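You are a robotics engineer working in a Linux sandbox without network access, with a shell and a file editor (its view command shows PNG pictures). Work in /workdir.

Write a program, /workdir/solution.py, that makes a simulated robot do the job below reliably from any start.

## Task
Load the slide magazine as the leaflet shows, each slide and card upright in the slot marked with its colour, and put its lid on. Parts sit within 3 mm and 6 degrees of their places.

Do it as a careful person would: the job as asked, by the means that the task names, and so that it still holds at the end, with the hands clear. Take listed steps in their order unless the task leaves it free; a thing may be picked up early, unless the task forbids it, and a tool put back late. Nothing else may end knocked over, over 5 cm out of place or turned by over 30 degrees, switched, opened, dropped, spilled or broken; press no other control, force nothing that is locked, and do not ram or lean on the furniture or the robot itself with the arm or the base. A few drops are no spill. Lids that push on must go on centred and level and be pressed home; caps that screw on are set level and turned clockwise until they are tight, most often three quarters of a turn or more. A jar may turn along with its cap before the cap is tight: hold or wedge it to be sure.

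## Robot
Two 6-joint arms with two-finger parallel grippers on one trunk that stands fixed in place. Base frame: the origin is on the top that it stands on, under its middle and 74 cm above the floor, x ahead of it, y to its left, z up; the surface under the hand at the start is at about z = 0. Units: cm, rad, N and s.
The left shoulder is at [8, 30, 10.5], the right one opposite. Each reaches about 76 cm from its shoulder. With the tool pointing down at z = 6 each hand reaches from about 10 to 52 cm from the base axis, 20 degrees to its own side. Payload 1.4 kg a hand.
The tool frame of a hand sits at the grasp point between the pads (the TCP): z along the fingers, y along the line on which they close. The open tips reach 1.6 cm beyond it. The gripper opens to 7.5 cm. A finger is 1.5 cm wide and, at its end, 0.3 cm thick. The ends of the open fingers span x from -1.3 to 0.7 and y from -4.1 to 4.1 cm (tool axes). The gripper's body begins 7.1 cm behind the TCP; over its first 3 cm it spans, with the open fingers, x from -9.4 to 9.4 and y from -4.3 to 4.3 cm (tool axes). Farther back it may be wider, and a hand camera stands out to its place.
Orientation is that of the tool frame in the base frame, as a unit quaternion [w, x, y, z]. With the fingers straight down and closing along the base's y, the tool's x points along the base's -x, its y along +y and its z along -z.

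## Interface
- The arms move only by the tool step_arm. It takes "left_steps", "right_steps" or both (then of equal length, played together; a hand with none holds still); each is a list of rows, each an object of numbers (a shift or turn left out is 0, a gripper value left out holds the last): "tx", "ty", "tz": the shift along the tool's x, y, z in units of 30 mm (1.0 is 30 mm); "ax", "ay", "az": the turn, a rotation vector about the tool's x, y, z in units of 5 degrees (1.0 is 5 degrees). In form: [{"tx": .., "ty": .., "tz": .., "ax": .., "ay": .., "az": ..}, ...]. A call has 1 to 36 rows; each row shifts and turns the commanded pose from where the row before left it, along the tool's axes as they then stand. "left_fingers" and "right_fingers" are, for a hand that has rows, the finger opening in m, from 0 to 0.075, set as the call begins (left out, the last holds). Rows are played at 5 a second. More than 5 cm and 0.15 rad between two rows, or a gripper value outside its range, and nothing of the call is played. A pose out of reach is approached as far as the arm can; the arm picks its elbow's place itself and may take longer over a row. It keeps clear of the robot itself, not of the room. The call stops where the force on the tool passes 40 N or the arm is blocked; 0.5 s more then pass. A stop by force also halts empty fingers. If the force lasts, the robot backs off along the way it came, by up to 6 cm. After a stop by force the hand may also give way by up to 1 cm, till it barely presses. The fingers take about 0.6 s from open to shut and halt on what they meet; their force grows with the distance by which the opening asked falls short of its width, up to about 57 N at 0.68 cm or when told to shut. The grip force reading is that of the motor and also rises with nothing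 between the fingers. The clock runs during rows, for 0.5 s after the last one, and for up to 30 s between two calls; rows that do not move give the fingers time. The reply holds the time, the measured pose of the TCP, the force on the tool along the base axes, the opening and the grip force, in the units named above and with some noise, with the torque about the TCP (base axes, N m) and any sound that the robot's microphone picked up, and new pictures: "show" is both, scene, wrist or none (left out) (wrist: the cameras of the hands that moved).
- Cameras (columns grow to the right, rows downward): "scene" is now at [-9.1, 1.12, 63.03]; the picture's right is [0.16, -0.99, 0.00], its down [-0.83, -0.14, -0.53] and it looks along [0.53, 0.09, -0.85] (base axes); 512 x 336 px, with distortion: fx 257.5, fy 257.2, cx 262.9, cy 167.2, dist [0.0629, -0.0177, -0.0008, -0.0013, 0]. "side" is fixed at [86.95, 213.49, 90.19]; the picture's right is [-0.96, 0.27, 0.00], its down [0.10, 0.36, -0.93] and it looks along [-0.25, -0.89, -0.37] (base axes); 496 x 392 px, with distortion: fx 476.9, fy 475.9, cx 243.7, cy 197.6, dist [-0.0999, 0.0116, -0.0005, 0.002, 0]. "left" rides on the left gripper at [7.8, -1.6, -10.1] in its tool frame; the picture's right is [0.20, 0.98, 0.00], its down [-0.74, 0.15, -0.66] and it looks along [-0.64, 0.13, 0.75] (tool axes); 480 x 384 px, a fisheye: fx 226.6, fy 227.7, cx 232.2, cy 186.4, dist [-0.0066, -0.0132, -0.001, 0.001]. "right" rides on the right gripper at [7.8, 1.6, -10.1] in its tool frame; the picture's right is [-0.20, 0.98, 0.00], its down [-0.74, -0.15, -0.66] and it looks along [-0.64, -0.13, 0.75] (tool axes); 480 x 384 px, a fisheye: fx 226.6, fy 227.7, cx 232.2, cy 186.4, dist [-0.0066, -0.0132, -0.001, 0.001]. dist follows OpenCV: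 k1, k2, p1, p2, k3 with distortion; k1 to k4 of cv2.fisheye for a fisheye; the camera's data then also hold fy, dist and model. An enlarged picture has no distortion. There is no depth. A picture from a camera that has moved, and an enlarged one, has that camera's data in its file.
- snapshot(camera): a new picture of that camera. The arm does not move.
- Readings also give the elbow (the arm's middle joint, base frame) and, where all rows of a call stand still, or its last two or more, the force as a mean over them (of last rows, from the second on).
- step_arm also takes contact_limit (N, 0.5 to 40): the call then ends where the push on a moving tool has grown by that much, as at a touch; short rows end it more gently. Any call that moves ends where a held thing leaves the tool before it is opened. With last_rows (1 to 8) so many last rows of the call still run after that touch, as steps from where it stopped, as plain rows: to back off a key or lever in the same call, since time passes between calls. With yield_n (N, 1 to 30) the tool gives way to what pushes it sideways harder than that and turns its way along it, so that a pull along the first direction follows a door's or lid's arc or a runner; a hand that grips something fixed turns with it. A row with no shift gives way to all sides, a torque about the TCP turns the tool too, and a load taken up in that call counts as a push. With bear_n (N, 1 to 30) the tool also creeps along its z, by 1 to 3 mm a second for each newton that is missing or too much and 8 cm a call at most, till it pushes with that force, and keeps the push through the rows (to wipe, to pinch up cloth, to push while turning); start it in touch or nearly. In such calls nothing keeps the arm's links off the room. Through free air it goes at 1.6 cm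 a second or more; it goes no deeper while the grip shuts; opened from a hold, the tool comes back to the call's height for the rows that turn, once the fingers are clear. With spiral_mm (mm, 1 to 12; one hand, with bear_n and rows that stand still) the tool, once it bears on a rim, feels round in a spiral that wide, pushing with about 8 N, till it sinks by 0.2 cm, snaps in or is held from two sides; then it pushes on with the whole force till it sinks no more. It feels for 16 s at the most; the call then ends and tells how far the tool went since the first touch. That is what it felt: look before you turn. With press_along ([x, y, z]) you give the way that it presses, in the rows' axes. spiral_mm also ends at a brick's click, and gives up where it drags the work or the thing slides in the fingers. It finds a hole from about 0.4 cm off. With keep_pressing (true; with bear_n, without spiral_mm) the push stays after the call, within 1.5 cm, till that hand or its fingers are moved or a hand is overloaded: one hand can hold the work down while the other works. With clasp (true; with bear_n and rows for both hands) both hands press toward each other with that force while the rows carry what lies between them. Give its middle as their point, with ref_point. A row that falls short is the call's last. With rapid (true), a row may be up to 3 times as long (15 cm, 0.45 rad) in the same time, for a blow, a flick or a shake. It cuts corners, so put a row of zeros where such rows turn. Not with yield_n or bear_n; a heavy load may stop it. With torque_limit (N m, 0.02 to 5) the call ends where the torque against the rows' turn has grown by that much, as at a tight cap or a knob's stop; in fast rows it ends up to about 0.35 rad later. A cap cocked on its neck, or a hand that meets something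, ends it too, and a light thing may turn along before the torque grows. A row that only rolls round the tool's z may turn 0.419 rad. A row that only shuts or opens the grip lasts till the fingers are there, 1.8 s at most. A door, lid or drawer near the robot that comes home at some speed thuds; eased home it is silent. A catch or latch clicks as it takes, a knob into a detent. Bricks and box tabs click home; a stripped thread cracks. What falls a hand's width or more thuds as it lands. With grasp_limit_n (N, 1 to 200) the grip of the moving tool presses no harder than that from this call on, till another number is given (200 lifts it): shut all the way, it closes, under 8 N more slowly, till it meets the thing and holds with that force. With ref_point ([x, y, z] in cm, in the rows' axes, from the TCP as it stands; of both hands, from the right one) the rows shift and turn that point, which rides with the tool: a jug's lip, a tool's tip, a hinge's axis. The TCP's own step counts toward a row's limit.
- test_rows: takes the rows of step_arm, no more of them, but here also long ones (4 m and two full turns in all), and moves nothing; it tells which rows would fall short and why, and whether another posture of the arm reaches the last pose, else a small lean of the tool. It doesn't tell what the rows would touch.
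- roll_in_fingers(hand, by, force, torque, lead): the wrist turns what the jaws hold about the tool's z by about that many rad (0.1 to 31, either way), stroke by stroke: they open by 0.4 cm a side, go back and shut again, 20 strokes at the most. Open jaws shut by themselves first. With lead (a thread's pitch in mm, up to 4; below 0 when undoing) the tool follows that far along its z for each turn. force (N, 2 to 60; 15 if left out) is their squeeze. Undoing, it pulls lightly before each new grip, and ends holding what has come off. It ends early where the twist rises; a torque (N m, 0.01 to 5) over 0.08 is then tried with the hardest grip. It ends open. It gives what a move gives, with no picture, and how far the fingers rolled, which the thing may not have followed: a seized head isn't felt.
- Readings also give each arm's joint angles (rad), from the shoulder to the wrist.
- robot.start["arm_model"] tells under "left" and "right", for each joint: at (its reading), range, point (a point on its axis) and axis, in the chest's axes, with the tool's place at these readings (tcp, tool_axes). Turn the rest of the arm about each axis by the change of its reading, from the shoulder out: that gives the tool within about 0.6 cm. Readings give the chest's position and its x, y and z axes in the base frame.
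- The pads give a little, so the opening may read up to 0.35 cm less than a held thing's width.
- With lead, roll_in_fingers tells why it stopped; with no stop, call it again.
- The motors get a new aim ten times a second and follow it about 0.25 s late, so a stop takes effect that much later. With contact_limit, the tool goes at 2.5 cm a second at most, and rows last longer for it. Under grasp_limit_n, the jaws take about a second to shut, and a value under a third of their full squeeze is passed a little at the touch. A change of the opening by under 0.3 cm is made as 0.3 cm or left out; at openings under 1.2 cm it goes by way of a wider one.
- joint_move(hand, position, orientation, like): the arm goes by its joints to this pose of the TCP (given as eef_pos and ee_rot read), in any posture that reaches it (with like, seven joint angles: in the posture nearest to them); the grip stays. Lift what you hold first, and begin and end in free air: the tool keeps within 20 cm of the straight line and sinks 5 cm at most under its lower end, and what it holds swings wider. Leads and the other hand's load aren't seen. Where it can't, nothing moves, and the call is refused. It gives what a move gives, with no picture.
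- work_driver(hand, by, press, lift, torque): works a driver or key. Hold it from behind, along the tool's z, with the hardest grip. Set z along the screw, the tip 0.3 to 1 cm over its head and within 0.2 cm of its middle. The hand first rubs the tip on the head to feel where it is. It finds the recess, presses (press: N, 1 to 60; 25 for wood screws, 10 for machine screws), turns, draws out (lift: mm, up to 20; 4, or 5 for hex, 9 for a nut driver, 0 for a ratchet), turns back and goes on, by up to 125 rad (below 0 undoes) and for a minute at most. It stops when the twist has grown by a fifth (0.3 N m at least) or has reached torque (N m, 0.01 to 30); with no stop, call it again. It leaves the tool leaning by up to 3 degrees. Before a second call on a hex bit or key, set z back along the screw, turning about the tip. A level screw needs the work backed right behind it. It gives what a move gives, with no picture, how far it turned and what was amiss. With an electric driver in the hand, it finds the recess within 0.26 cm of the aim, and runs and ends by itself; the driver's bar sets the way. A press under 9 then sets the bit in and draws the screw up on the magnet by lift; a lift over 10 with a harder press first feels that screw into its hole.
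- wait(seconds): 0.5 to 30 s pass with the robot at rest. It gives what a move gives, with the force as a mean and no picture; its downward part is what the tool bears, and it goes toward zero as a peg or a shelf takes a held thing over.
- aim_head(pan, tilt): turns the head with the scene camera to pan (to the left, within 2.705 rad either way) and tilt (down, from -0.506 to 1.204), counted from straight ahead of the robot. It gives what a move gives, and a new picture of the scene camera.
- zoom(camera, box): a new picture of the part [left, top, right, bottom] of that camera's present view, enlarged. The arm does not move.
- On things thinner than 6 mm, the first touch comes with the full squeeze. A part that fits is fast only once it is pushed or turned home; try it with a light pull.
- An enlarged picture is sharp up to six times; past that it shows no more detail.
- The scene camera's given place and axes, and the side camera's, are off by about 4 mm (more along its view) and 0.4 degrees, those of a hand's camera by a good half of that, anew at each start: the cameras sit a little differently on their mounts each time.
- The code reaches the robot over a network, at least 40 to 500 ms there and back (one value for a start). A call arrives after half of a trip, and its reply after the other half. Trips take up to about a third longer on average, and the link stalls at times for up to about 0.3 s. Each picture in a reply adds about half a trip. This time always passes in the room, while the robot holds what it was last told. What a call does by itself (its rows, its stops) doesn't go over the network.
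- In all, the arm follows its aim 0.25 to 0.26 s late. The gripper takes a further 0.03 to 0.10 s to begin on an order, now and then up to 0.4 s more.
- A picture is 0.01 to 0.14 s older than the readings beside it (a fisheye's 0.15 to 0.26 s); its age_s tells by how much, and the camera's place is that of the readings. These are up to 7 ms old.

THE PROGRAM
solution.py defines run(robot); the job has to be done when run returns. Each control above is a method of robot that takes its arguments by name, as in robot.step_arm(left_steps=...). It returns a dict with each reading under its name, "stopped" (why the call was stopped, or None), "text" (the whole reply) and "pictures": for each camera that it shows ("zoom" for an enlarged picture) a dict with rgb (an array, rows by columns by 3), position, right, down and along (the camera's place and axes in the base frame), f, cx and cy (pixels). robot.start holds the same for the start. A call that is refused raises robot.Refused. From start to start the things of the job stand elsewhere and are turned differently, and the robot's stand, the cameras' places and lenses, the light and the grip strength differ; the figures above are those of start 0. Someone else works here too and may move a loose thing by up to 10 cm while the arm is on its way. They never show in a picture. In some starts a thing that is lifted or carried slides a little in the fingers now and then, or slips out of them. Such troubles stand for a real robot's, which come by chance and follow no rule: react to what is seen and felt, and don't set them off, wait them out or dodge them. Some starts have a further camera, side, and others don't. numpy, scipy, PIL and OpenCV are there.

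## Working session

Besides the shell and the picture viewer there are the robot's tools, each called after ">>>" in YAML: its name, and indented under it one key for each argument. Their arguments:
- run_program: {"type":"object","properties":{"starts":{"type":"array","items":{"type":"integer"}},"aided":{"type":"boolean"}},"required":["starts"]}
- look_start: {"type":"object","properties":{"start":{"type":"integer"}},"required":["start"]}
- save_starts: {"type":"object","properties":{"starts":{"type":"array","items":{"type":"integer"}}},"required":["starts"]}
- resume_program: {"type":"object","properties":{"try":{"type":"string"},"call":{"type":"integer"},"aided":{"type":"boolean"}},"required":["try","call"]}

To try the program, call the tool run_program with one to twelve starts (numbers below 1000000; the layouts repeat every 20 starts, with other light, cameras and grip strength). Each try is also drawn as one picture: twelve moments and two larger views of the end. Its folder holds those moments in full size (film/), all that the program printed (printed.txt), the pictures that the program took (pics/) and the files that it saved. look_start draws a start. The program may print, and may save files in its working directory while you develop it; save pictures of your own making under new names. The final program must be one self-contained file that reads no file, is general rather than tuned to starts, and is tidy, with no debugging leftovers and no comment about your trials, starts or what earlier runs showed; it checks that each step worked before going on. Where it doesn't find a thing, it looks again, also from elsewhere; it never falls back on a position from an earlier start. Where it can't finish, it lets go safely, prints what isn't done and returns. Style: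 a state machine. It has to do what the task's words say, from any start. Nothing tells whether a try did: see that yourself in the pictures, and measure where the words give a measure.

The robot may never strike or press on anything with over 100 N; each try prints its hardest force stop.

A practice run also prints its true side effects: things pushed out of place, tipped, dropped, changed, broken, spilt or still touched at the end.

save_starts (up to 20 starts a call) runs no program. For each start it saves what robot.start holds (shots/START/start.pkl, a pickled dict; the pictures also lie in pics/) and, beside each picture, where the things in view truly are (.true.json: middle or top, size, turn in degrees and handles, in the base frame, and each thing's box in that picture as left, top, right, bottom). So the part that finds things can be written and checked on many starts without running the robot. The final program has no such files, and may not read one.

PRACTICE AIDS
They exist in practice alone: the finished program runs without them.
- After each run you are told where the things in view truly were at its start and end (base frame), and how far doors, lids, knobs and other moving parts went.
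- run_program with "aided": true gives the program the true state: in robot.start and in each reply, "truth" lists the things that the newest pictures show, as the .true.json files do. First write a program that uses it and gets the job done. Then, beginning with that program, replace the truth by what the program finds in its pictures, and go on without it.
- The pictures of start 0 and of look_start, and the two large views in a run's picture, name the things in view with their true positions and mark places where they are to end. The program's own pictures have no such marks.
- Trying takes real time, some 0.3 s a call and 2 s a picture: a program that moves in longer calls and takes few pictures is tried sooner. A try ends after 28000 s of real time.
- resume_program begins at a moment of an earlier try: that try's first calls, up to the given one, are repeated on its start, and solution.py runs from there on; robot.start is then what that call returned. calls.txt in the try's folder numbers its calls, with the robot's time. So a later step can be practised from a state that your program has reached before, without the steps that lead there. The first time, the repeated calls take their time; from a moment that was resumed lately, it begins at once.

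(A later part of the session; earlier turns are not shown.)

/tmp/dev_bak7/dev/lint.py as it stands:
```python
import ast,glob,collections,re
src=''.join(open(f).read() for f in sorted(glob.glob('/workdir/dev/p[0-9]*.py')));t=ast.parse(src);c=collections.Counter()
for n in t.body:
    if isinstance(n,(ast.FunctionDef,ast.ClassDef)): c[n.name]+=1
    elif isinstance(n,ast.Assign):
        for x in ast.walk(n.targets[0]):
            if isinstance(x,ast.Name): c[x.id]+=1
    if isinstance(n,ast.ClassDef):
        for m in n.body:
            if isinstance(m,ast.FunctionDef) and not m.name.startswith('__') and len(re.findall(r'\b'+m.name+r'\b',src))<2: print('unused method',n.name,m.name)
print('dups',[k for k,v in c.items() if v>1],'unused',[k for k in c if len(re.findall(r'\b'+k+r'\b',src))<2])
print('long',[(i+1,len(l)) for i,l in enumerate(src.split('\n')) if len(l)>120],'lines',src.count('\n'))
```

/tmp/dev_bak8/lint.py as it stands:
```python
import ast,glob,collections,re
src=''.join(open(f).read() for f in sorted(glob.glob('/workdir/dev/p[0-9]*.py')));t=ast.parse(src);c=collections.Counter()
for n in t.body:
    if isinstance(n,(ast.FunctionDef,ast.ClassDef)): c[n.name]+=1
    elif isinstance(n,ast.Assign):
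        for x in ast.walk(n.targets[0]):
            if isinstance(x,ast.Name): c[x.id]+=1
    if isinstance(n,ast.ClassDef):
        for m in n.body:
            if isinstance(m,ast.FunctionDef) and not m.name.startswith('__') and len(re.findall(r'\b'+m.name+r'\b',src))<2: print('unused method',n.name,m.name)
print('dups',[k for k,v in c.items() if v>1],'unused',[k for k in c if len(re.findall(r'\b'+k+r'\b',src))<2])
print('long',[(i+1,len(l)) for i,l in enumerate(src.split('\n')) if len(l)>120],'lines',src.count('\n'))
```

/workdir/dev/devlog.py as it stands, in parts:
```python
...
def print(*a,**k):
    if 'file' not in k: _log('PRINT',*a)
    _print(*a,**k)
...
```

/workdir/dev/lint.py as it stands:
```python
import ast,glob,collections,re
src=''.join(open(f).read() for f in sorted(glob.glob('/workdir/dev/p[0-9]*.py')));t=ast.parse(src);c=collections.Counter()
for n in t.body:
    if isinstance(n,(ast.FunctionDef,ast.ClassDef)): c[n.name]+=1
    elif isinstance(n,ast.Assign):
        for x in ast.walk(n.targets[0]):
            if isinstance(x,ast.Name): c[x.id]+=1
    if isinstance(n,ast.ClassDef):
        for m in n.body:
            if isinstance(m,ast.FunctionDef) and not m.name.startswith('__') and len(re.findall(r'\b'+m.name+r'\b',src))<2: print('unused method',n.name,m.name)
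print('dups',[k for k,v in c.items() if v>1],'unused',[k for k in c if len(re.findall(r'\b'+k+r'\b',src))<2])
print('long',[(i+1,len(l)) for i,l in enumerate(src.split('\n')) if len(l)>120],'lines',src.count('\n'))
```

>>> run_program:
  starts: [7219,7310,7417,7509,7616,7702,7813,7914,8003,8108,8212,8319]

```text
start 7219: the simulator could not run this start; take another

start 7310: the program ran to its end; ended at 969 s after 453 calls; force stops 0; side effects: none; picture: runs/045_start7310/film.png
truly, at the start (base frame, cm): slide magazine middle [30.7, 31.5, 1.9], turned -131.0 degrees; index card middle [11.3, -2.3, 3.8], turned -133.0 degrees; yellow slide middle [22.3, 9.3, 3.3], turned -133.0 degrees; blue slide middle [16.8, 3.5, 3.3], turned -133.0 degrees; white slide middle [24.3, 1.9, 4.5], turned -133.0 degrees; red slide middle [70.4, 37.1, 4.5], turned -122.0 degrees; teal slide middle [29.8, 7.7, 4.5], turned -133.0 degrees; black slide middle [27.8, 15.1, 3.3], turned -133.0 degrees; index card middle [62.7, 37.2, 3.8], turned -122.0 degrees; orange slide middle [67.0, 44.0, 3.3], turned -122.0 degrees; purple slide middle [18.8, -3.9, 4.5], turned -133.0 degrees; green slide middle [58.5, 30.5, 3.3], turned -122.0 degrees; pink slide middle [61.9, 23.6, 4.5], turned -122.0 degrees; grey slide middle [66.2, 30.3, 4.5], turned -122.0 degrees; brown slide middle [54.2, 23.7, 3.3], turned -122.0 degrees; magazine lid middle [32.4, -13.6, 3.6], turned -72.0 degrees
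truly, at the end (base frame, cm): slide magazine middle [30.7, 31.4, 1.9], turned -131.0 degrees; index card middle [31.6, 30.7, 4.6], turned 49.0 degrees; yellow slide middle [28.0, 33.8, 4.1], turned 49.0 degrees; blue slide middle [28.6, 33.4, 4.1], turned 49.0 degrees; white slide middle [29.2, 32.8, 4.1], turned 49.0 degrees; red slide middle [29.7, 32.2, 4.1], turned -131.0 degrees; teal slide middle [30.3, 31.7, 4.1], turned -131.0 degrees; black slide middle [31.0, 31.3, 4.1], turned -131.0 degrees; index card middle [27.4, 34.4, 4.6], turned -131.0 degrees; orange slide middle [32.2, 30.2, 4.1], turned -131.0 degrees; purple slide middle [32.8, 29.7, 4.1], turned 49.0 degrees; green slide middle [33.4, 29.1, 4.1], turned -131.0 degrees; pink slide middle [34.0, 28.6, 4.1], turned -131.0 degrees; grey slide middle [34.6, 28.1, 4.1], turned -131.0 degrees; brown slide middle [35.2, 27.5, 4.1], turned -131.0 degrees; magazine lid middle [31.3, 30.9, 6.2], turned 49.0 degrees
The magazine is loaded and its lid is on.

start 7417: the program ran to its end; ended at 1116 s after 535 calls; force stops 0; side effects: none; picture: runs/045_start7417/film.png
truly, at the start (base frame, cm): slide magazine middle [20.0, -20.9, 1.9], turned -138.0 degrees; index card middle [61.3, -46.8, 3.8], turned -16.0 degrees; yellow slide middle [45.9, -42.4, 3.3], turned -16.0 degrees; blue slide middle [53.6, -44.6, 3.3], turned -16.0 degrees; white slide middle [51.6, -37.2, 4.5], turned -16.0 degrees; red slide middle [20.7, 3.5, 4.5], turned -31.0 degrees; teal slide middle [43.9, -35.0, 4.5], turned -16.0 degrees; black slide middle [38.3, -40.2, 3.3], turned -16.0 degrees; index card middle [20.8, -4.2, 3.8], turned -31.0 degrees; orange slide middle [13.9, -0.2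, 3.3], turned -31.0 degrees; purple slide middle [59.3, -39.4, 4.5], turned -16.0 degrees; green slide middle [27.7, -8.3, 3.3], turned -31.0 degrees; pink slide middle [34.5, -4.7, 4.5], turned -31.0 degrees; grey slide middle [27.6, -0.6, 4.5], turned -31.0 degrees; brown slide middle [34.6, -12.4, 3.3], turned -31.0 degrees; magazine lid middle [74.1, -30.0, 3.6], turned 86.0 degrees
truly, at the end (base frame, cm): slide magazine middle [20.0, -20.9, 1.9], turned -138.0 degrees; index card middle [20.7, -21.8, 4.6], turned 42.0 degrees; yellow slide middle [17.5, -18.2, 4.1], turned 42.0 degrees; blue slide middle [18.1, -18.7, 4.1], turned 42.0 degrees; white slide middle [18.6, -19.4, 4.1], turned 42.0 degrees; red slide middle [19.2, -19.9, 4.1], turned 42.0 degrees; teal slide middle [19.6, -20.6, 4.1], turned 42.0 degrees; black slide middle [20.2, -21.1, 4.1], turned 42.0 degrees; index card middle [17.0, -17.7, 4.6], turned 42.0 degrees; orange slide middle [21.2, -22.4, 4.1], turned 42.0 degrees; purple slide middle [21.8, -22.9, 4.1], turned 42.0 degrees; green slide middle [22.3, -23.5, 4.1], turned -138.0 degrees; pink slide middle [22.9, -24.1, 4.1], turned -138.0 degrees; grey slide middle [23.5, -24.7, 4.1], turned -138.0 degrees; brown slide middle [23.9, -25.3, 4.1], turned 42.0 degrees; magazine lid middle [20.5, -21.5, 6.2], turned 42.0 degrees
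The magazine is loaded and its lid is on.

start 7509: the program ran to its end; ended at 1361 s after 529 calls; force stops 0; side effects: none; picture: runs/045_start7509/film.png
truly, at the start (base frame, cm): slide magazine middle [42.5, -14.6, 1.9], turned -53.0 degrees; index card middle [66.2, -44.3, 3.8], turned -49.0 degrees; yellow slide middle [55.7, -32.2, 3.3], turned -49.0 degrees; blue slide middle [61.0, -38.2, 3.3], turned -49.0 degrees; white slide middle [63.3, -30.9, 4.5], turned -49.0 degrees; red slide middle [16.3, 6.8, 4.5], turned -32.0 degrees; teal slide middle [58.1, -24.8, 4.5], turned -49.0 degrees; black slide middle [50.5, -26.1, 3.3], turned -49.0 degrees; index card middle [16.3, -0.9, 3.8], turned -32.0 degrees; orange slide middle [9.5, 3.3, 3.3], turned -32.0 degrees; purple slide middle [68.6, -36.9, 4.5], turned -49.0 degrees; green slide middle [23.1, -5.1, 3.3], turned -32.0 degrees; pink slide middle [30.0, -1.6, 4.5], turned -32.0 degrees; grey slide middle [23.2, 2.6, 4.5], turned -32.0 degrees; brown slide middle [29.9, -9.3, 3.3], turned -32.0 degrees; magazine lid middle [44.7, -38.8, 3.6], turned -141.0 degrees
truly, at the end (base frame, cm): slide magazine middle [42.5, -14.5, 1.9], turned -53.0 degrees; index card middle [38.9, -17.3, 4.6], turned -53.0 degrees; yellow slide middle [39.6, -16.8, 4.1], turned -53.0 degrees; blue slide middle [40.1, -16.2, 4.1], turned -53.0 degrees; white slide middle [40.8, -15.8, 4.1], turned -53.0 degrees; red slide middle [41.5, -15.3, 4.1], turned 127.0 degrees; teal slide middle [42.2, -14.9, 4.1], turned -53.0 degrees; black slide middle [42.7, -14.3, 4.1], turned -53.0 degrees; index card middle [43.3, -13.8, 4.6], turned 127.0 degrees; orange slide middle [44.0, -13.4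, 4.1], turned 127.0 degrees; purple slide middle [44.7, -12.9, 4.1], turned -53.0 degrees; green slide middle [45.3, -12.5, 4.1], turned 127.0 degrees; pink slide middle [46.0, -11.9, 4.1], turned -53.0 degrees; grey slide middle [46.5, -11.4, 4.1], turned 127.0 degrees; brown slide middle [47.3, -11.0, 4.1], turned -53.0 degrees; magazine lid middle [43.0, -14.1, 6.2], turned -53.0 degrees
Trouble: the magazine isn't where it was
The magazine is loaded and its lid is on.

start 7616: the program ran to its end; ended at 835 s after 418 calls; force stops 0; side effects: none; picture: runs/045_start7616/film.png
truly, at the start (base frame, cm): slide magazine middle [37.9, 18.8, 1.9], turned -142.0 degrees; index card middle [12.0, -8.5, 3.8], turned -130.0 degrees; yellow slide middle [22.3, 3.8, 3.3], turned -130.0 degrees; blue slide middle [17.2, -2.3, 3.3], turned -130.0 degrees; white slide middle [24.8, -3.5, 4.5], turned -130.0 degrees; red slide middle [69.0, 35.7, 4.5], turned -123.0 degrees; teal slide middle [29.9, 2.7, 4.5], turned -130.0 degrees; black slide middle [27.4, 10.0, 3.3], turned -130.0 degrees; index card middle [61.3, 36.0, 3.8], turned -123.0 degrees; orange slide middle [65.7, 42.7, 3.3], turned -123.0 degrees; purple slide middle [19.7, -9.6, 4.5], turned -130.0 degrees; green slide middle [56.9, 29.3, 3.3], turned -123.0 degrees; pink slide middle [60.2, 22.3, 4.5], turned -123.0 degrees; grey slide middle [64.6, 29.0, 4.5], turned -123.0 degrees; brown slide middle [52.5, 22.6, 3.3], turned -123.0 degrees; magazine lid middle [32.3, -16.2, 3.6], turned -175.0 degrees
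truly, at the end (base frame, cm): slide magazine middle [37.9, 18.7, 1.9], turned -142.0 degrees; index card middle [38.6, 17.8, 4.6], turned 38.0 degrees; yellow slide middle [35.7, 21.6, 4.1], turned 38.0 degrees; blue slide middle [36.2, 21.0, 4.1], turned 38.0 degrees; white slide middle [36.7, 20.4, 4.1], turned 38.0 degrees; red slide middle [37.1, 19.7, 4.1], turned -142.0 degrees; teal slide middle [37.7, 19.1, 4.1], turned 38.0 degrees; black slide middle [38.1, 18.4, 4.1], turned 38.0 degrees; index card middle [35.2, 22.2, 4.6], turned -142.0 degrees; orange slide middle [39.1, 17.2, 4.1], turned -142.0 degrees; purple slide middle [39.6, 16.6, 4.1], turned 38.0 degrees; green slide middle [40.1, 15.9, 4.1], turned -142.0 degrees; pink slide middle [40.6, 15.3, 4.1], turned -142.0 degrees; grey slide middle [41.0, 14.7, 4.1], turned -142.0 degrees; brown slide middle [41.5, 14.0, 4.1], turned -142.0 degrees; magazine lid middle [38.3, 18.1, 6.2], turned -142.0 degrees
The magazine is loaded and its lid is on.

start 7702: the program ran to its end; ended at 902 s after 441 calls; force stops 0; side effects: none; picture: runs/045_start7702/film.png
truly, at the start (base frame, cm): slide magazine middle [23.0, 29.5, 1.9], turned -85.0 degrees; index card middle [9.4, -3.5, 3.8], turned -116.0 degrees; yellow slide middle [16.3, 11.0, 3.3], turned -116.0 degrees; blue slide middle [12.9, 3.8, 3.3], turned -116.0 degrees; white slide middle [20.5, 4.5, 4.5], turned -116.0 degrees; red slide middle [26.4, 59.6, 4.5], turned -118.0 degrees; teal slide middle [24.0, 11.7, 4.5], turned -116.0 degrees; black slide middle [19.8, 18.2, 3.3], turned -116.0 degrees; index card middle [18.7, 59.2, 3.8], turned -118.0 degrees; orange slide middle [22.4, 66.3, 3.3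], turned -118.0 degrees; purple slide middle [17.1, -2.7, 4.5], turned -116.0 degrees; green slide middle [15.0, 52.1, 3.3], turned -118.0 degrees; pink slide middle [18.9, 45.5, 4.5], turned -118.0 degrees; grey slide middle [22.7, 52.6, 4.5], turned -118.0 degrees; brown slide middle [11.2, 45.0, 3.3], turned -118.0 degrees; magazine lid middle [38.9, 4.7, 3.6], turned -130.0 degrees
truly, at the end (base frame, cm): slide magazine middle [23.1, 29.5, 1.9], turned -85.0 degrees; index card middle [24.2, 29.6, 4.6], turned -85.0 degrees; yellow slide middle [19.4, 29.2, 4.1], turned -85.0 degrees; blue slide middle [20.2, 29.3, 4.1], turned -85.0 degrees; white slide middle [21.0, 29.3, 4.1], turned -85.0 degrees; red slide middle [21.8, 29.5, 4.1], turned 95.0 degrees; teal slide middle [22.6, 29.4, 4.1], turned -85.0 degrees; black slide middle [23.4, 29.6, 4.1], turned -85.0 degrees; index card middle [18.6, 29.2, 4.6], turned 95.0 degrees; orange slide middle [25.0, 29.8, 4.1], turned 95.0 degrees; purple slide middle [25.8, 29.8, 4.1], turned -85.0 degrees; green slide middle [26.6, 29.8, 4.1], turned 95.0 degrees; pink slide middle [27.4, 29.9, 4.1], turned 95.0 degrees; grey slide middle [28.1, 30.0, 4.1], turned 95.0 degrees; brown slide middle [29.0, 30.1, 4.1], turned -85.0 degrees; magazine lid middle [23.8, 29.6, 6.2], turned -85.0 degrees
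The magazine is loaded and its lid is on.

start 7813: the program ran to its end; ended at 1147 s after 507 calls; force stops 0; side effects: none; picture: runs/045_start7813/film.png
truly, at the start (base frame, cm): slide magazine middle [13.7, -5.4, 1.9], turned 178.0 degrees; index card middle [25.8, -40.4, 3.8], turned -89.0 degrees; yellow slide middle [25.4, -24.4, 3.3], turned -89.0 degrees; blue slide middle [25.6, -32.4, 3.3], turned -89.0 degrees; white slide middle [32.1, -28.3, 4.5], turned -89.0 degrees; red slide middle [37.0, 25.8, 4.5], turned -111.0 degrees; teal slide middle [31.9, -20.3, 4.5], turned -89.0 degrees; black slide middle [25.2, -16.4, 3.3], turned -89.0 degrees; index card middle [29.4, 24.5, 3.8], turned -111.0 degrees; orange slide middle [32.3, 31.9, 3.3], turned -111.0 degrees; purple slide middle [32.3, -36.3, 4.5], turned -89.0 degrees; green slide middle [26.5, 17.0, 3.3], turned -111.0 degrees; pink slide middle [31.2, 10.9, 4.5], turned -111.0 degrees; grey slide middle [34.1, 18.3, 4.5], turned -111.0 degrees; brown slide middle [23.6, 9.5, 3.3], turned -111.0 degrees; magazine lid middle [49.8, -41.4, 3.6], turned -84.0 degrees
truly, at the end (base frame, cm): slide magazine middle [13.7, -5.4, 1.9], turned 178.0 degrees; index card middle [13.6, -6.5, 4.6], turned -2.0 degrees; yellow slide middle [13.8, -1.8, 4.1], turned 178.0 degrees; blue slide middle [13.8, -2.6, 4.1], turned -2.0 degrees; white slide middle [13.8, -3.3, 4.1], turned -2.0 degrees; red slide middle [13.8, -4.2, 4.1], turned 179.0 degrees; teal slide middle [13.7, -4.9, 4.1], turned 178.0 degrees; black slide middle [13.7, -5.8, 4.1], turned -2.0 degrees; index card middle [13.8, -0.9, 4.6], turned 178.0 degrees; orange slide middle [13.6, -7.3,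 4.1], turned 178.0 degrees; purple slide middle [13.5, -8.2, 4.1], turned -2.0 degrees; green slide middle [13.5, -8.9, 4.1], turned 178.0 degrees; pink slide middle [13.6, -9.7, 4.1], turned 178.0 degrees; grey slide middle [13.5, -10.6, 4.1], turned 178.0 degrees; brown slide middle [13.5, -11.3, 4.1], turned 178.0 degrees; magazine lid middle [13.6, -6.2, 6.2], turned -2.0 degrees
Trouble: the right arm is held up
Trouble: the right arm was stopped: stopped in row 7 (right hand): the held thing left the tool; the commanded pose is now the measured one
The magazine is loaded and its lid is on.

start 7914: the program ran to its end; ended at 1221 s after 532 calls; force stops 0; side effects: none; picture: runs/045_start7914/film.png
truly, at the start (base frame, cm): slide magazine middle [43.5, 13.9, 1.9], turned -129.0 degrees; index card middle [10.4, -3.3, 3.8], turned -134.0 degrees; yellow slide middle [21.5, 8.1, 3.3], turned -134.0 degrees; blue slide middle [16.0, 2.4, 3.3], turned -134.0 degrees; white slide middle [23.5, 0.7, 4.5], turned -134.0 degrees; red slide middle [58.6, 44.4, 4.5], turned -113.0 degrees; teal slide middle [29.1, 6.4, 4.5], turned -134.0 degrees; black slide middle [27.1, 13.9, 3.3], turned -134.0 degrees; index card middle [50.9, 43.3, 3.8], turned -113.0 degrees; orange slide middle [54.1, 50.7, 3.3], turned -113.0 degrees; purple slide middle [17.9, -5.1, 4.5], turned -134.0 degrees; green slide middle [47.8, 36.0, 3.3], turned -113.0 degrees; pink slide middle [52.2, 29.7, 4.5], turned -113.0 degrees; grey slide middle [55.4, 37.0, 4.5], turned -113.0 degrees; brown slide middle [44.6, 28.7, 3.3], turned -113.0 degrees; magazine lid middle [36.0, -16.9, 3.6], turned 109.0 degrees
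truly, at the end (base frame, cm): slide magazine middle [43.5, 13.9, 1.9], turned -129.0 degrees; index card middle [44.3, 13.2, 4.6], turned 51.0 degrees; yellow slide middle [40.7, 16.2, 4.1], turned 51.0 degrees; blue slide middle [41.3, 15.7, 4.1], turned 51.0 degrees; white slide middle [41.9, 15.2, 4.1], turned 51.0 degrees; red slide middle [42.5, 14.7, 4.1], turned -129.0 degrees; teal slide middle [43.2, 14.3, 4.1], turned 51.0 degrees; black slide middle [43.8, 13.7, 4.1], turned 51.0 degrees; index card middle [40.0, 16.7, 4.6], turned -129.0 degrees; orange slide middle [45.0, 12.7, 4.1], turned -129.0 degrees; purple slide middle [45.6, 12.1, 4.1], turned 51.0 degrees; green slide middle [46.2, 11.6, 4.1], turned -129.0 degrees; pink slide middle [46.8, 11.1, 4.1], turned -129.0 degrees; grey slide middle [47.4, 10.6, 4.1], turned -129.0 degrees; brown slide middle [48.1, 10.2, 4.1], turned -129.0 degrees; magazine lid middle [44.1, 13.4, 6.2], turned -129.0 degrees
Trouble: the left arm was stopped: stopped in row 9 (left hand): the held thing left the tool; the commanded pose is now the measured one
Trouble: the black slide isn't in its seat
The magazine is loaded and its lid is on.

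start 8003: the program ran to its end; ended at 985 s after 469 calls; force stops 0; side effects: none; picture: runs/045_start8003/film.png
truly, at the start (base frame, cm): slide magazine middle [41.3, 15.3, 1.9], turned -135.0 degrees; index card middle [10.9, -4.1, 3.8], turned -128.0 degrees; yellow slide middle [20.7, 8.5, 3.3], turned -128.0 degrees; blue slide middle [15.8, 2.2, 3.3], turned -128.0 degrees; white slide middle [23.5, 1.3, 4.5], turned -128.0 degrees; red slide middle [60.8, 39.5, 4.5], turned -146.0 degrees; teal slide middle [28.4, 7.6, 4.5], turned -128.0 degrees; black slide middle [25.6, 14.9, 3.3], turned -128.0 degrees; index card middle [53.7, 42.7, 3.8], turned -146.0 degrees; orange slide middle [60.3, 47.2, 3.3], turned -146.0 degrees; purple slide middle [18.6, -5.0, 4.5], turned -128.0 degrees; green slide middle [47.1, 38.2, 3.3], turned -146.0 degrees; pink slide middle [47.5, 30.5, 4.5], turned -146.0 degrees; grey slide middle [54.1, 35.0, 4.5], turned -146.0 degrees; brown slide middle [40.5, 33.7, 3.3], turned -146.0 degrees; magazine lid middle [33.2, -12.9, 3.6], turned -160.0 degrees
truly, at the end (base frame, cm): slide magazine middle [41.3, 15.3, 1.9], turned -135.0 degrees; index card middle [42.1, 14.4, 4.6], turned 45.0 degrees; yellow slide middle [38.7, 17.8, 4.1], turned 45.0 degrees; blue slide middle [39.3, 17.3, 4.1], turned 45.0 degrees; white slide middle [39.8, 16.7, 4.1], turned 45.0 degrees; red slide middle [40.4, 16.2, 4.1], turned -135.0 degrees; teal slide middle [41.0, 15.6, 4.1], turned 45.0 degrees; black slide middle [41.6, 15.1, 4.1], turned -135.0 degrees; index card middle [38.1, 18.4, 4.6], turned -135.0 degrees; orange slide middle [42.7, 13.9, 4.1], turned -135.0 degrees; purple slide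 middle [43.2, 13.3, 4.1], turned 45.0 degrees; green slide middle [43.8, 12.8, 4.1], turned -135.0 degrees; pink slide middle [44.4, 12.2, 4.1], turned -135.0 degrees; grey slide middle [45.0, 11.6, 4.1], turned -135.0 degrees; brown slide middle [45.5, 11.0, 4.1], turned -135.0 degrees; magazine lid middle [41.8, 14.7, 6.2], turned -135.0 degrees
The magazine is loaded and its lid is on.

start 8108: the program ran to its end; ended at 1137 s after 488 calls; force stops 0; side effects: none; picture: runs/045_start8108/film.png
truly, at the start (base frame, cm): slide magazine middle [41.4, 16.8, 1.9], turned -136.0 degrees; index card middle [12.2, -6.4, 3.8], turned -126.0 degrees; yellow slide middle [21.7, 6.5, 3.3], turned -126.0 degrees; blue slide middle [17.0, 0.1, 3.3], turned -126.0 degrees; white slide middle [24.7, -0.6, 4.5], turned -126.0 degrees; red slide middle [62.1, 46.2, 4.5], turned -116.0 degrees; teal slide middle [29.4, 5.8, 4.5], turned -126.0 degrees; black slide middle [26.5, 13.0, 3.3], turned -126.0 degrees; index card middle [54.4, 45.4, 3.8], turned -116.0 degrees; orange slide middle [57.9, 52.6, 3.3], turned -116.0 degrees; purple slide middle [19.9, -7.1, 4.5], turned -126.0 degrees; green slide middle [51.0, 38.2, 3.3], turned -116.0 degrees; pink slide middle [55.2, 31.7, 4.5], turned -116.0 degrees; grey slide middle [58.6, 39.0, 4.5], turned -116.0 degrees; brown slide middle [47.5, 31.0, 3.3], turned -116.0 degrees; magazine lid middle [36.8, -15.4, 3.6], turned -155.0 degrees
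truly, at the end (base frame, cm): slide magazine middle [41.4, 16.8, 1.9], turned -136.0 degrees; index card middle [42.2, 16.0, 4.6], turned 44.0 degrees; yellow slide middle [38.9, 19.5, 4.1], turned 44.0 degrees; blue slide middle [39.4, 18.8, 4.1], turned 44.0 degrees; white slide middle [40.0, 18.3, 4.1], turned 44.0 degrees; red slide middle [40.5, 17.7, 4.1], turned -136.0 degrees; teal slide middle [41.0, 17.1, 4.1], turned -136.0 degrees; black slide middle [41.6, 16.6, 4.1], turned 44.0 degrees; index card middle [38.3, 20.0, 4.6], turned -136.0 degrees; orange slide middle [42.8, 15.5, 4.1], turned -136.0 degrees; purple slide middle [43.2, 14.8, 4.1], turned 44.0 degrees; green slide middle [43.9, 14.3, 4.1], turned -136.0 degrees; pink slide middle [44.4, 13.7, 4.1], turned -136.0 degrees; grey slide middle [45.0, 13.1, 4.1], turned -136.0 degrees; brown slide middle [45.5, 12.6, 4.1], turned -136.0 degrees; magazine lid middle [42.0, 16.3, 6.2], turned -136.0 degrees
Trouble: the left arm was stopped: stopped in row 5 (left hand): the held thing left the tool; the commanded pose is now the measured one
Trouble: the teal slide has moved
The magazine is loaded and its lid is on.

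start 8212: the program ran to its end; ended at 852 s after 410 calls; force stops 0; side effects: none; picture: runs/045_start8212/film.png
truly, at the start (base frame, cm): slide magazine middle [39.2, 17.7, 1.9], turned -130.0 degrees; index card middle [11.3, -8.4, 3.8], turned -123.0 degrees; yellow slide middle [20.1, 5.0, 3.3], turned -123.0 degrees; blue slide middle [15.7, -1.7, 3.3], turned -123.0 degrees; white slide middle [23.4, -2.0, 4.5], turned -123.0 degrees; red slide middle [62.0, 39.5, 4.5], turned -137.0 degrees; teal slide middle [27.8, 4.7, 4.5], turned -123.0 degrees; black slide middle [24.5, 11.7, 3.3], turned -123.0 degrees; index card middle [54.5, 41.6, 3.8], turned -137.0 degrees; orange slide middle [60.4, 47.1, 3.3], turned -137.0 degrees; purple slide middle [19.0, -8.7, 4.5], turned -123.0 degrees; green slide middle [48.7, 36.2, 3.3], turned -137.0 degrees; pink slide middle [50.3, 28.6, 4.5], turned -137.0 degrees; grey slide middle [56.1, 34.1, 4.5], turned -137.0 degrees; brown slide middle [42.8, 30.7, 3.3], turned -137.0 degrees; magazine lid middle [26.5, -14.7, 3.6], turned 145.0 degrees
truly, at the end (base frame, cm): slide magazine middle [39.2, 17.7, 1.9], turned -130.0 degrees; index card middle [40.1, 17.0, 4.6], turned 50.0 degrees; yellow slide middle [36.4, 20.1, 4.1], turned 50.0 degrees; blue slide middle [37.0, 19.5, 4.1], turned 50.0 degrees; white slide middle [37.7, 19.0, 4.1], turned 50.0 degrees; red slide middle [38.2, 18.5, 4.1], turned -130.0 degrees; teal slide middle [38.9, 18.0, 4.1], turned 50.0 degrees; black slide middle [39.5, 17.5, 4.1], turned 50.0 degrees; index card middle [35.8, 20.6, 4.6], turned -130.0 degrees; orange slide middle [40.7, 16.5, 4.1], turned -130.0 degrees; purple slide middle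 [41.4, 16.0, 4.1], turned 50.0 degrees; green slide middle [41.9, 15.4, 4.1], turned -130.0 degrees; pink slide middle [42.5, 14.9, 4.1], turned -130.0 degrees; grey slide middle [43.2, 14.4, 4.1], turned -130.0 degrees; brown slide middle [43.8, 13.8, 4.1], turned -130.0 degrees; magazine lid middle [39.9, 17.2, 6.2], turned -130.0 degrees
The magazine is loaded and its lid is on.

start 8319: the program ran to its end; ended at 969 s after 470 calls; force stops 0; side effects: none; picture: runs/045_start8319/film.png
truly, at the start (base frame, cm): slide magazine middle [24.8, 28.9, 1.9], turned -93.0 degrees; index card middle [9.3, -5.5, 3.8], turned -102.0 degrees; yellow slide middle [12.6, 10.1, 3.3], turned -102.0 degrees; blue slide middle [10.9, 2.3, 3.3], turned -102.0 degrees; white slide middle [18.2, 4.8, 4.5], turned -102.0 degrees; red slide middle [28.8, 65.6, 4.5], turned -91.0 degrees; teal slide middle [19.9, 12.7, 4.5], turned -102.0 degrees; black slide middle [14.3, 17.9, 3.3], turned -102.0 degrees; index card middle [22.1, 61.7, 3.8], turned -91.0 degrees; orange slide middle [22.2, 69.7, 3.3], turned -91.0 degrees; purple slide middle [16.6, -3.0, 4.5], turned -102.0 degrees; green slide middle [21.9, 53.7, 3.3], turned -91.0 degrees; pink slide middle [28.4, 49.6, 4.5], turned -91.0 degrees; grey slide middle [28.6, 57.6, 4.5], turned -91.0 degrees; brown slide middle [21.7, 45.7, 3.3], turned -91.0 degrees; magazine lid middle [42.8, 4.2, 3.6], turned -126.0 degrees
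truly, at the end (base frame, cm): slide magazine middle [24.8, 28.9, 1.9], turned -93.0 degrees; index card middle [25.9, 28.8, 4.6], turned -92.0 degrees; yellow slide middle [21.1, 29.1, 4.1], turned -93.0 degrees; blue slide middle [21.9, 29.1, 4.1], turned -93.0 degrees; white slide middle [22.7, 28.9, 4.1], turned -93.0 degrees; red slide middle [23.5, 29.0, 4.1], turned 87.0 degrees; teal slide middle [24.3, 28.9, 4.1], turned -93.0 degrees; black slide middle [25.1, 28.8, 4.1], turned -93.0 degrees; index card middle [20.3, 29.1, 4.6], turned 87.0 degrees; orange slide middle [26.7, 28.7, 4.1], turned 87.0 degrees; purple slide middle [27.5, 28.7, 4.1], turned -93.0 degrees; green slide middle [28.3, 28.7, 4.1], turned 87.0 degrees; pink slide middle [29.1, 28.6, 4.1], turned 87.0 degrees; grey slide middle [29.9, 28.7, 4.1], turned 88.0 degrees; brown slide middle [30.7, 28.6, 4.1], turned 87.0 degrees; magazine lid middle [25.5, 28.8, 6.2], turned -93.0 degrees
The magazine is loaded and its lid is on.
```

```bash
cd /workdir; cat dev/p[0-9]*.py | cmp - solution.py && echo "solution.py = clean build"; ls runs | grep '^045'; ls runs/045_start8319; cat runs/045_start7813/printed.txt | cut -c1-300; cmp runs/045_start8319/solution.py solution.py && echo same
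```

```text
solution.py = clean build
045_start7310
045_start7417
045_start7509
045_start7616
045_start7702
045_start7813
045_start7914
045_start8003
045_start8108
045_start8212
045_start8319
calls.txt
film
film.png
pics
printed.txt
solution.py
Trouble: the right arm is held up
Trouble: the right arm was stopped: stopped in row 7 (right hand): the held thing left the tool; the commanded pose is now the measured one
The magazine is loaded and its lid is on.
same
```

View /workdir/runs/045_start8319/film.png

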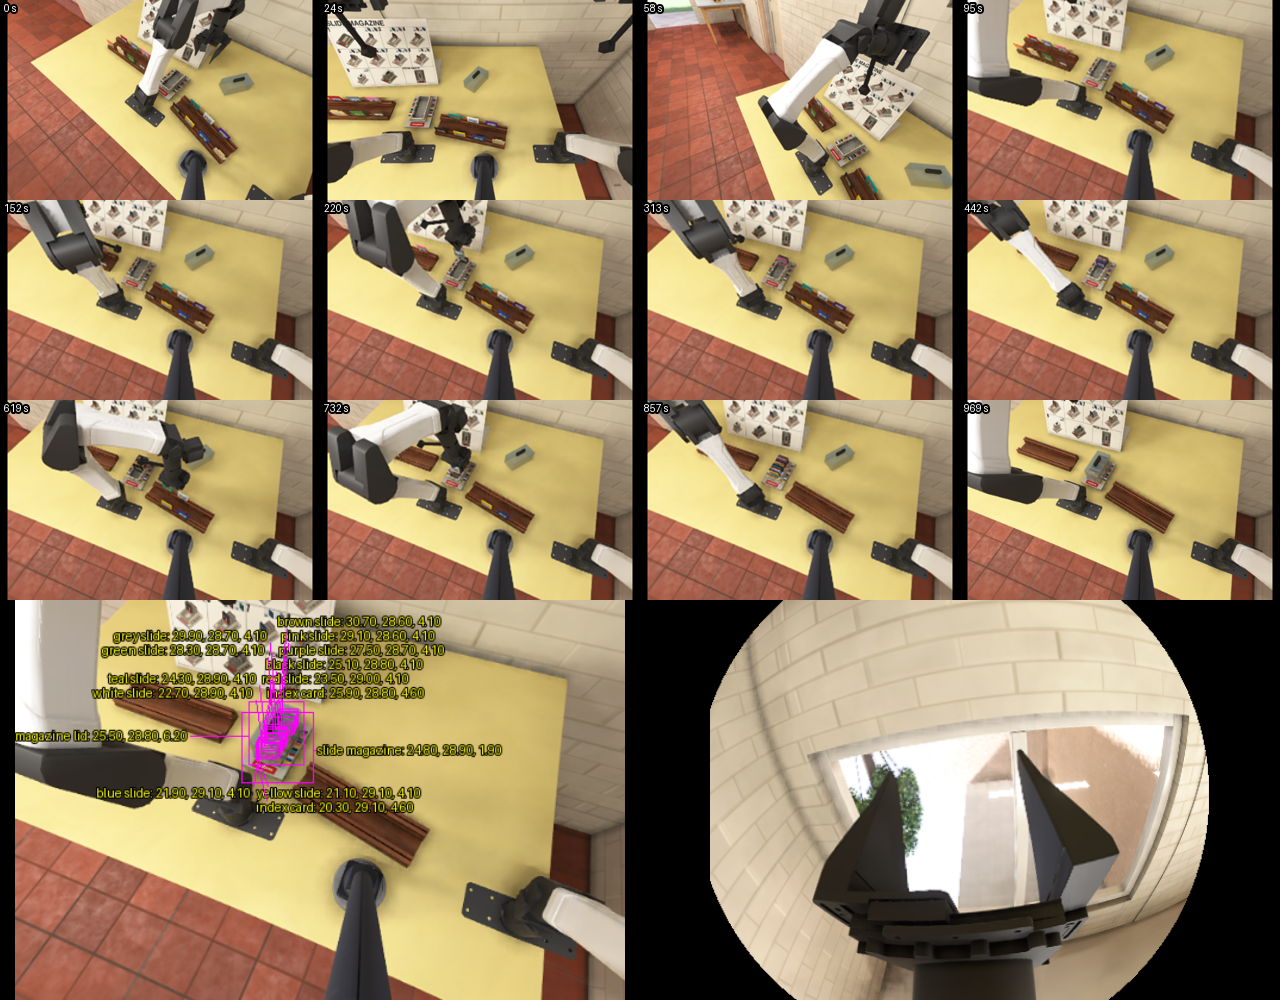

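```bash
cd /workdir/dev; cat > chk45.py <<'E'
import numpy as np
# magazine x,y,yaw | card,yellow,blue,white,red,teal,black,card,orange,purple,green,pink,grey,brown | lid  (end, from the run's reply)
D={
7310:"30.7 31.4 -131|31.6 30.7 28.0 33.8 28.6 33.4 29.2 32.8 29.7 32.2 30.3 31.7 31.0 31.3 27.4 34.4 32.2 30.2 32.8 29.7 33.4 29.1 34.0 28.6 34.6 28.1 35.2 27.5|31.3 30.9",
7417:"20.0 -20.9 -138|20.7 -21.8 17.5 -18.2 18.1 -18.7 18.6 -19.4 19.2 -19.9 19.6 -20.6 20.2 -21.1 17.0 -17.7 21.2 -22.4 21.8 -22.9 22.3 -23.5 22.9 -24.1 23.5 -24.7 23.9 -25.3|20.5 -21.5",
7509:"42.5 -14.5 -53|38.9 -17.3 39.6 -16.8 40.1 -16.2 40.8 -15.8 41.5 -15.3 42.2 -14.9 42.7 -14.3 43.3 -13.8 44.0 -13.4 44.7 -12.9 45.3 -12.5 46.0 -11.9 46.5 -11.4 47.3 -11.0|43.0 -14.1",
7616:"37.9 18.7 -142|38.6 17.8 35.7 21.6 36.2 21.0 36.7 20.4 37.1 19.7 37.7 19.1 38.1 18.4 35.2 22.2 39.1 17.2 39.6 16.6 40.1 15.9 40.6 15.3 41.0 14.7 41.5 14.0|38.3 18.1",
7702:"23.1 29.5 -85|24.2 29.6 19.4 29.2 20.2 29.3 21.0 29.3 21.8 29.5 22.6 29.4 23.4 29.6 18.6 29.2 25.0 29.8 25.8 29.8 26.6 29.8 27.4 29.9 28.1 30.0 29.0 30.1|23.8 29.6",
7813:"13.7 -5.4 178|13.6 -6.5 13.8 -1.8 13.8 -2.6 13.8 -3.3 13.8 -4.2 13.7 -4.9 13.7 -5.8 13.8 -0.9 13.6 -7.3 13.5 -8.2 13.5 -8.9 13.6 -9.7 13.5 -10.6 13.5 -11.3|13.6 -6.2",
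7914:"43.5 13.9 -129|44.3 13.2 40.7 16.2 41.3 15.7 41.9 15.2 42.5 14.7 43.2 14.3 43.8 13.7 40.0 16.7 45.0 12.7 45.6 12.1 46.2 11.6 46.8 11.1 47.4 10.6 48.1 10.2|44.1 13.4",
8003:"41.3 15.3 -135|42.1 14.4 38.7 17.8 39.3 17.3 39.8 16.7 40.4 16.2 41.0 15.6 41.6 15.1 38.1 18.4 42.7 13.9 43.2 13.3 43.8 12.8 44.4 12.2 45.0 11.6 45.5 11.0|41.8 14.7",
8108:"41.4 16.8 -136|42.2 16.0 38.9 19.5 39.4 18.8 40.0 18.3 40.5 17.7 41.0 17.1 41.6 16.6 38.3 20.0 42.8 15.5 43.2 14.8 43.9 14.3 44.4 13.7 45.0 13.1 45.5 12.6|42.0 16.3",
8212:"39.2 17.7 -130|40.1 17.0 36.4 20.1 37.0 19.5 37.7 19.0 38.2 18.5 38.9 18.0 39.5 17.5 35.8 20.6 40.7 16.5 41.4 16.0 41.9 15.4 42.5 14.9 43.2 14.4 43.8 13.8|39.9 17.2",
8319:"24.8 28.9 -93|25.9 28.8 21.1 29.1 21.9 29.1 22.7 28.9 23.5 29.0 24.3 28.9 25.1 28.8 20.3 29.1 26.7 28.7 27.5 28.7 28.3 28.7 29.1 28.6 29.9 28.7 30.7 28.6|25.5 28.8"}
names="card yellow blue white red teal black card orange purple green pink grey brown".split()
ORDER="brown grey pink green purple orange card black teal red white blue yellow card".split()
for s,t in D.items():
    m,p,l=[np.array(x.split(),float) for x in t.split('|')];a=np.radians(m[2]);R=np.array([[np.cos(a),-np.sin(a)],[np.sin(a),np.cos(a)]])
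    q=(p.reshape(-1,2)-m[:2])@R;k=np.round((5.99-q[:,1])/.8).astype(int)
    print(s,'slots right' if sorted(k)==list(range(14)) and all(ORDER[i]==n for i,n in zip(k,names)) else 'WRONG','across %.2f along %.2f'%(abs(q[:,1]-5.99+.8*k).max(),abs(q[:,0]).max()),'lid off',np.round((l-m[:2])@R-[0,.8],2))
E
python3 chk45.py; python3 lint.py; grep -n -i -E "open\(|pickle|truth|import os|run [0-9]|start [0-9]|debug|trial[s ]" ../solution.py | head
```

```text
7310 slots right across 0.10 along 0.13 lid off [-0.02 -0.02]
7417 slots right across 0.12 along 0.11 lid off [ 0.03 -0.02]
7509 slots right across 0.15 along 0.14 lid off [-0.02 -0.16]
7616 slots right across 0.13 along 0.10 lid off [ 0.05 -0.08]
7702 slots right across 0.17 along 0.13 lid off [-0.04 -0.09]
7813 slots right across 0.09 along 0.10 lid off [0.07 0.  ]
7914 slots right across 0.13 along 0.12 lid off [ 0.01 -0.02]
8003 slots right across 0.06 along 0.07 lid off [ 0.07 -0.02]
8108 slots right across 0.12 along 0.10 lid off [-0.08 -0.02]
8212 slots right across 0.08 along 0.11 lid off [-0.07  0.06]
8319 slots right across 0.10 along 0.11 lid off [ 0.06 -0.1 ]
dups [] unused []
long [] lines 2282
1443:            trial = judge(vias + np.outer(random.choice([0, 1, 1], 2), aside) * random.uniform(0.2, 1) ** 2)
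```

View /workdir/runs/045_start7813/film.png

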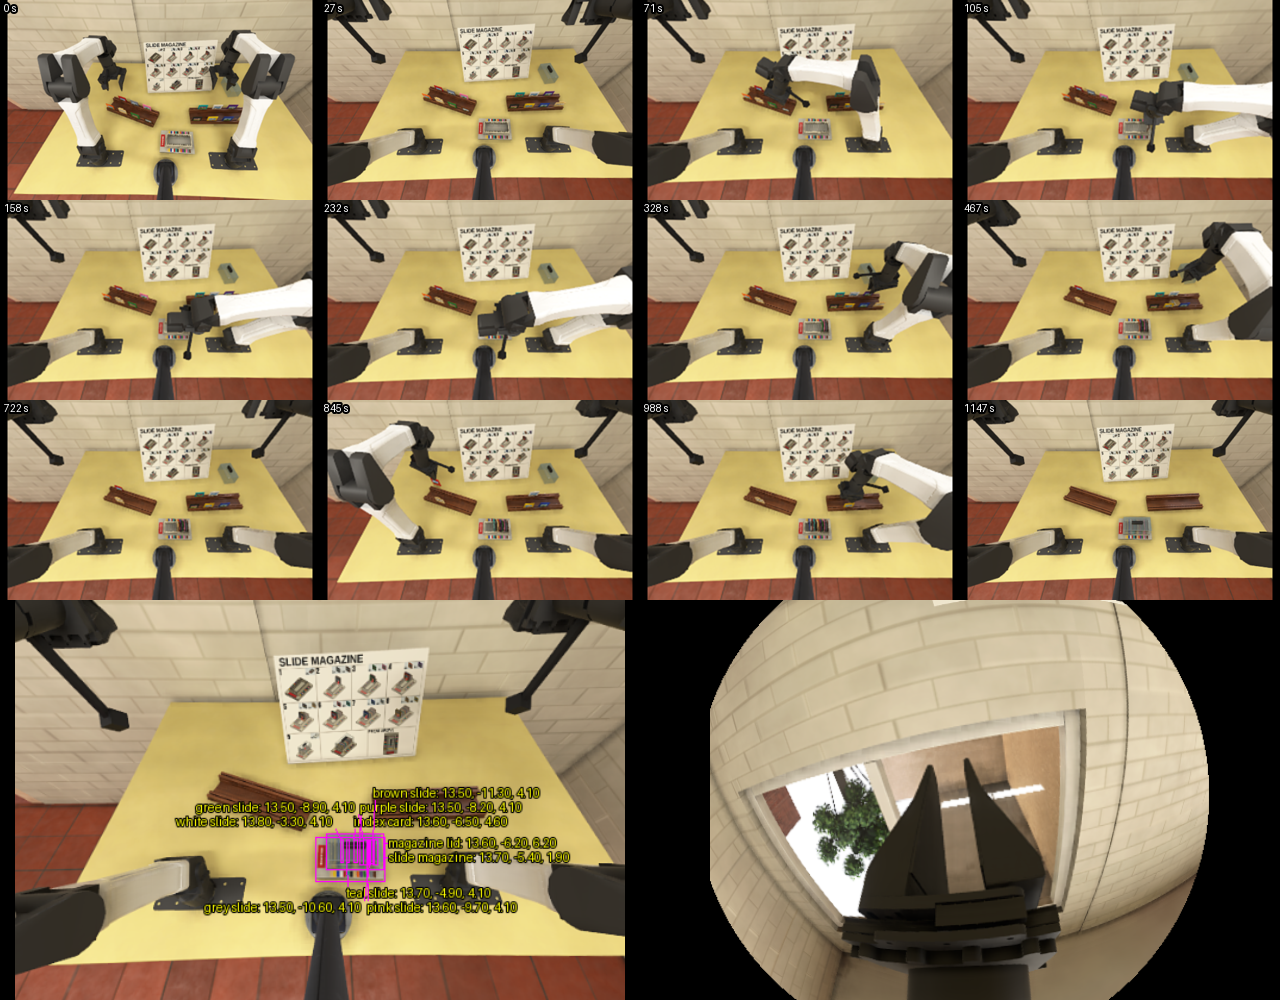

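View /workdir/runs/045_start7914/film.png

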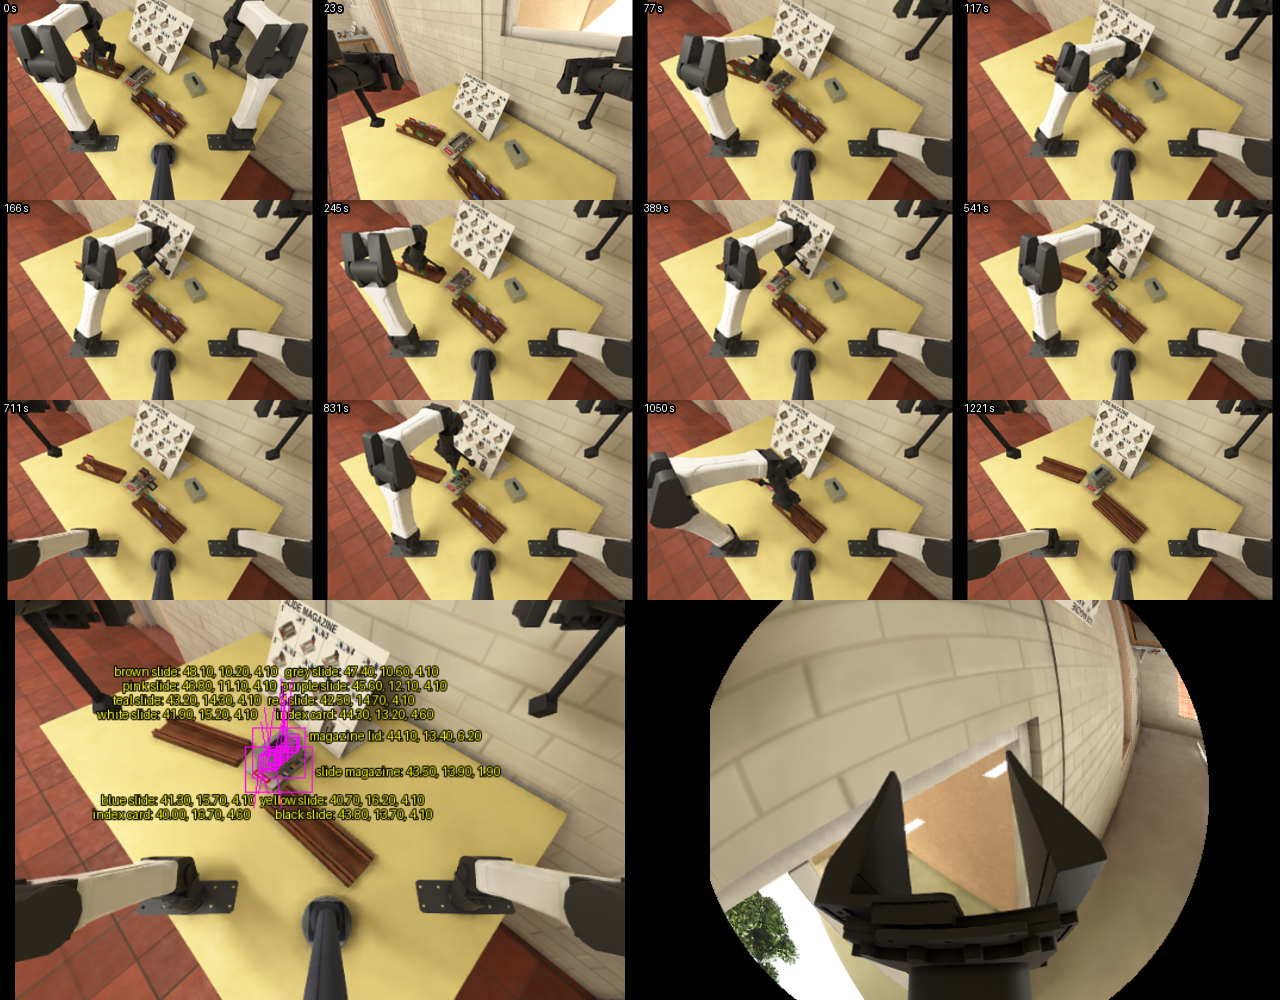

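View /workdir/runs/045_start8108/film.png

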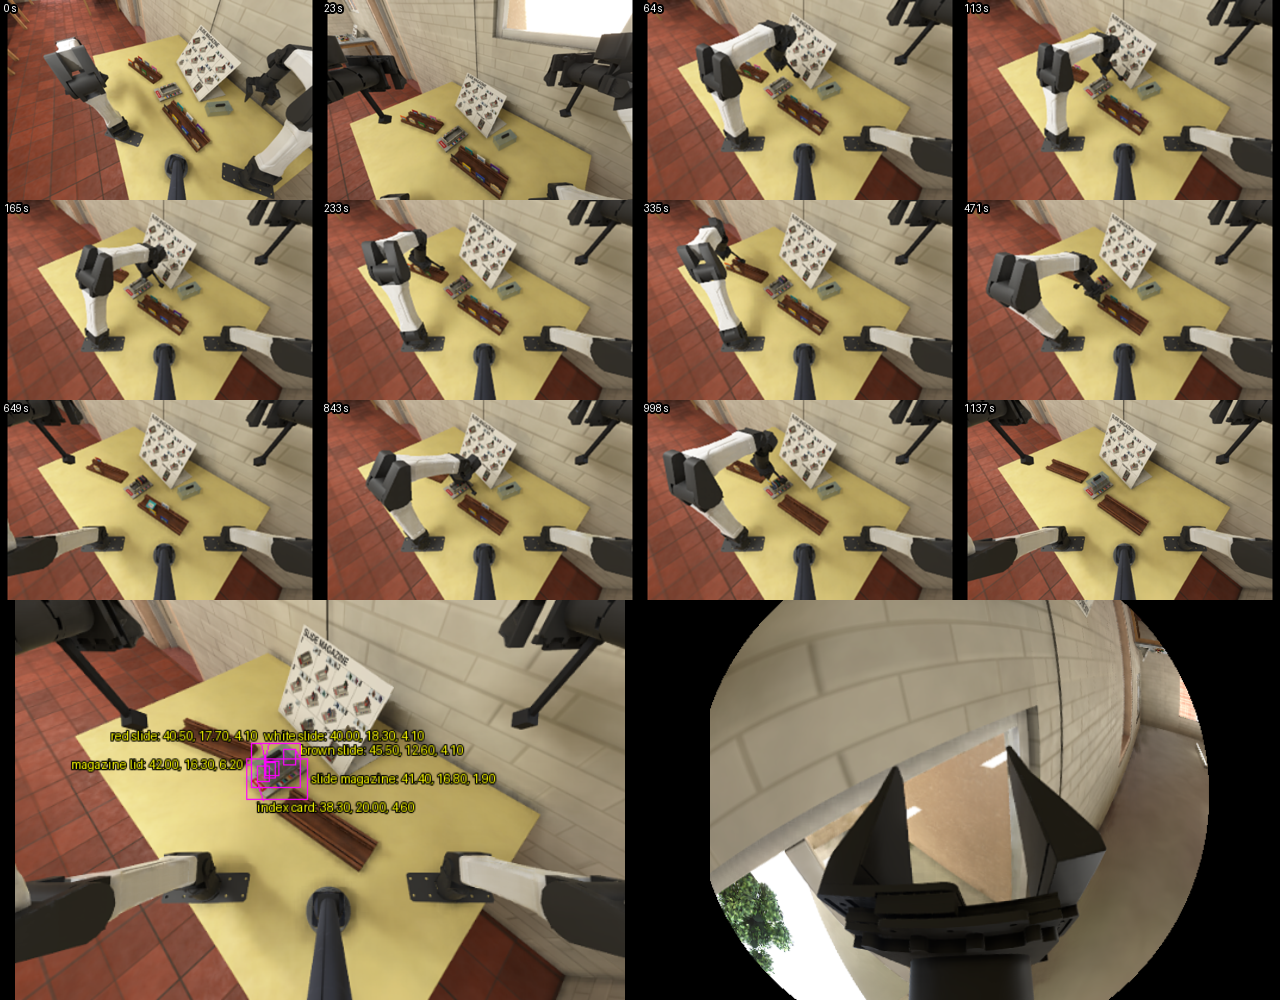

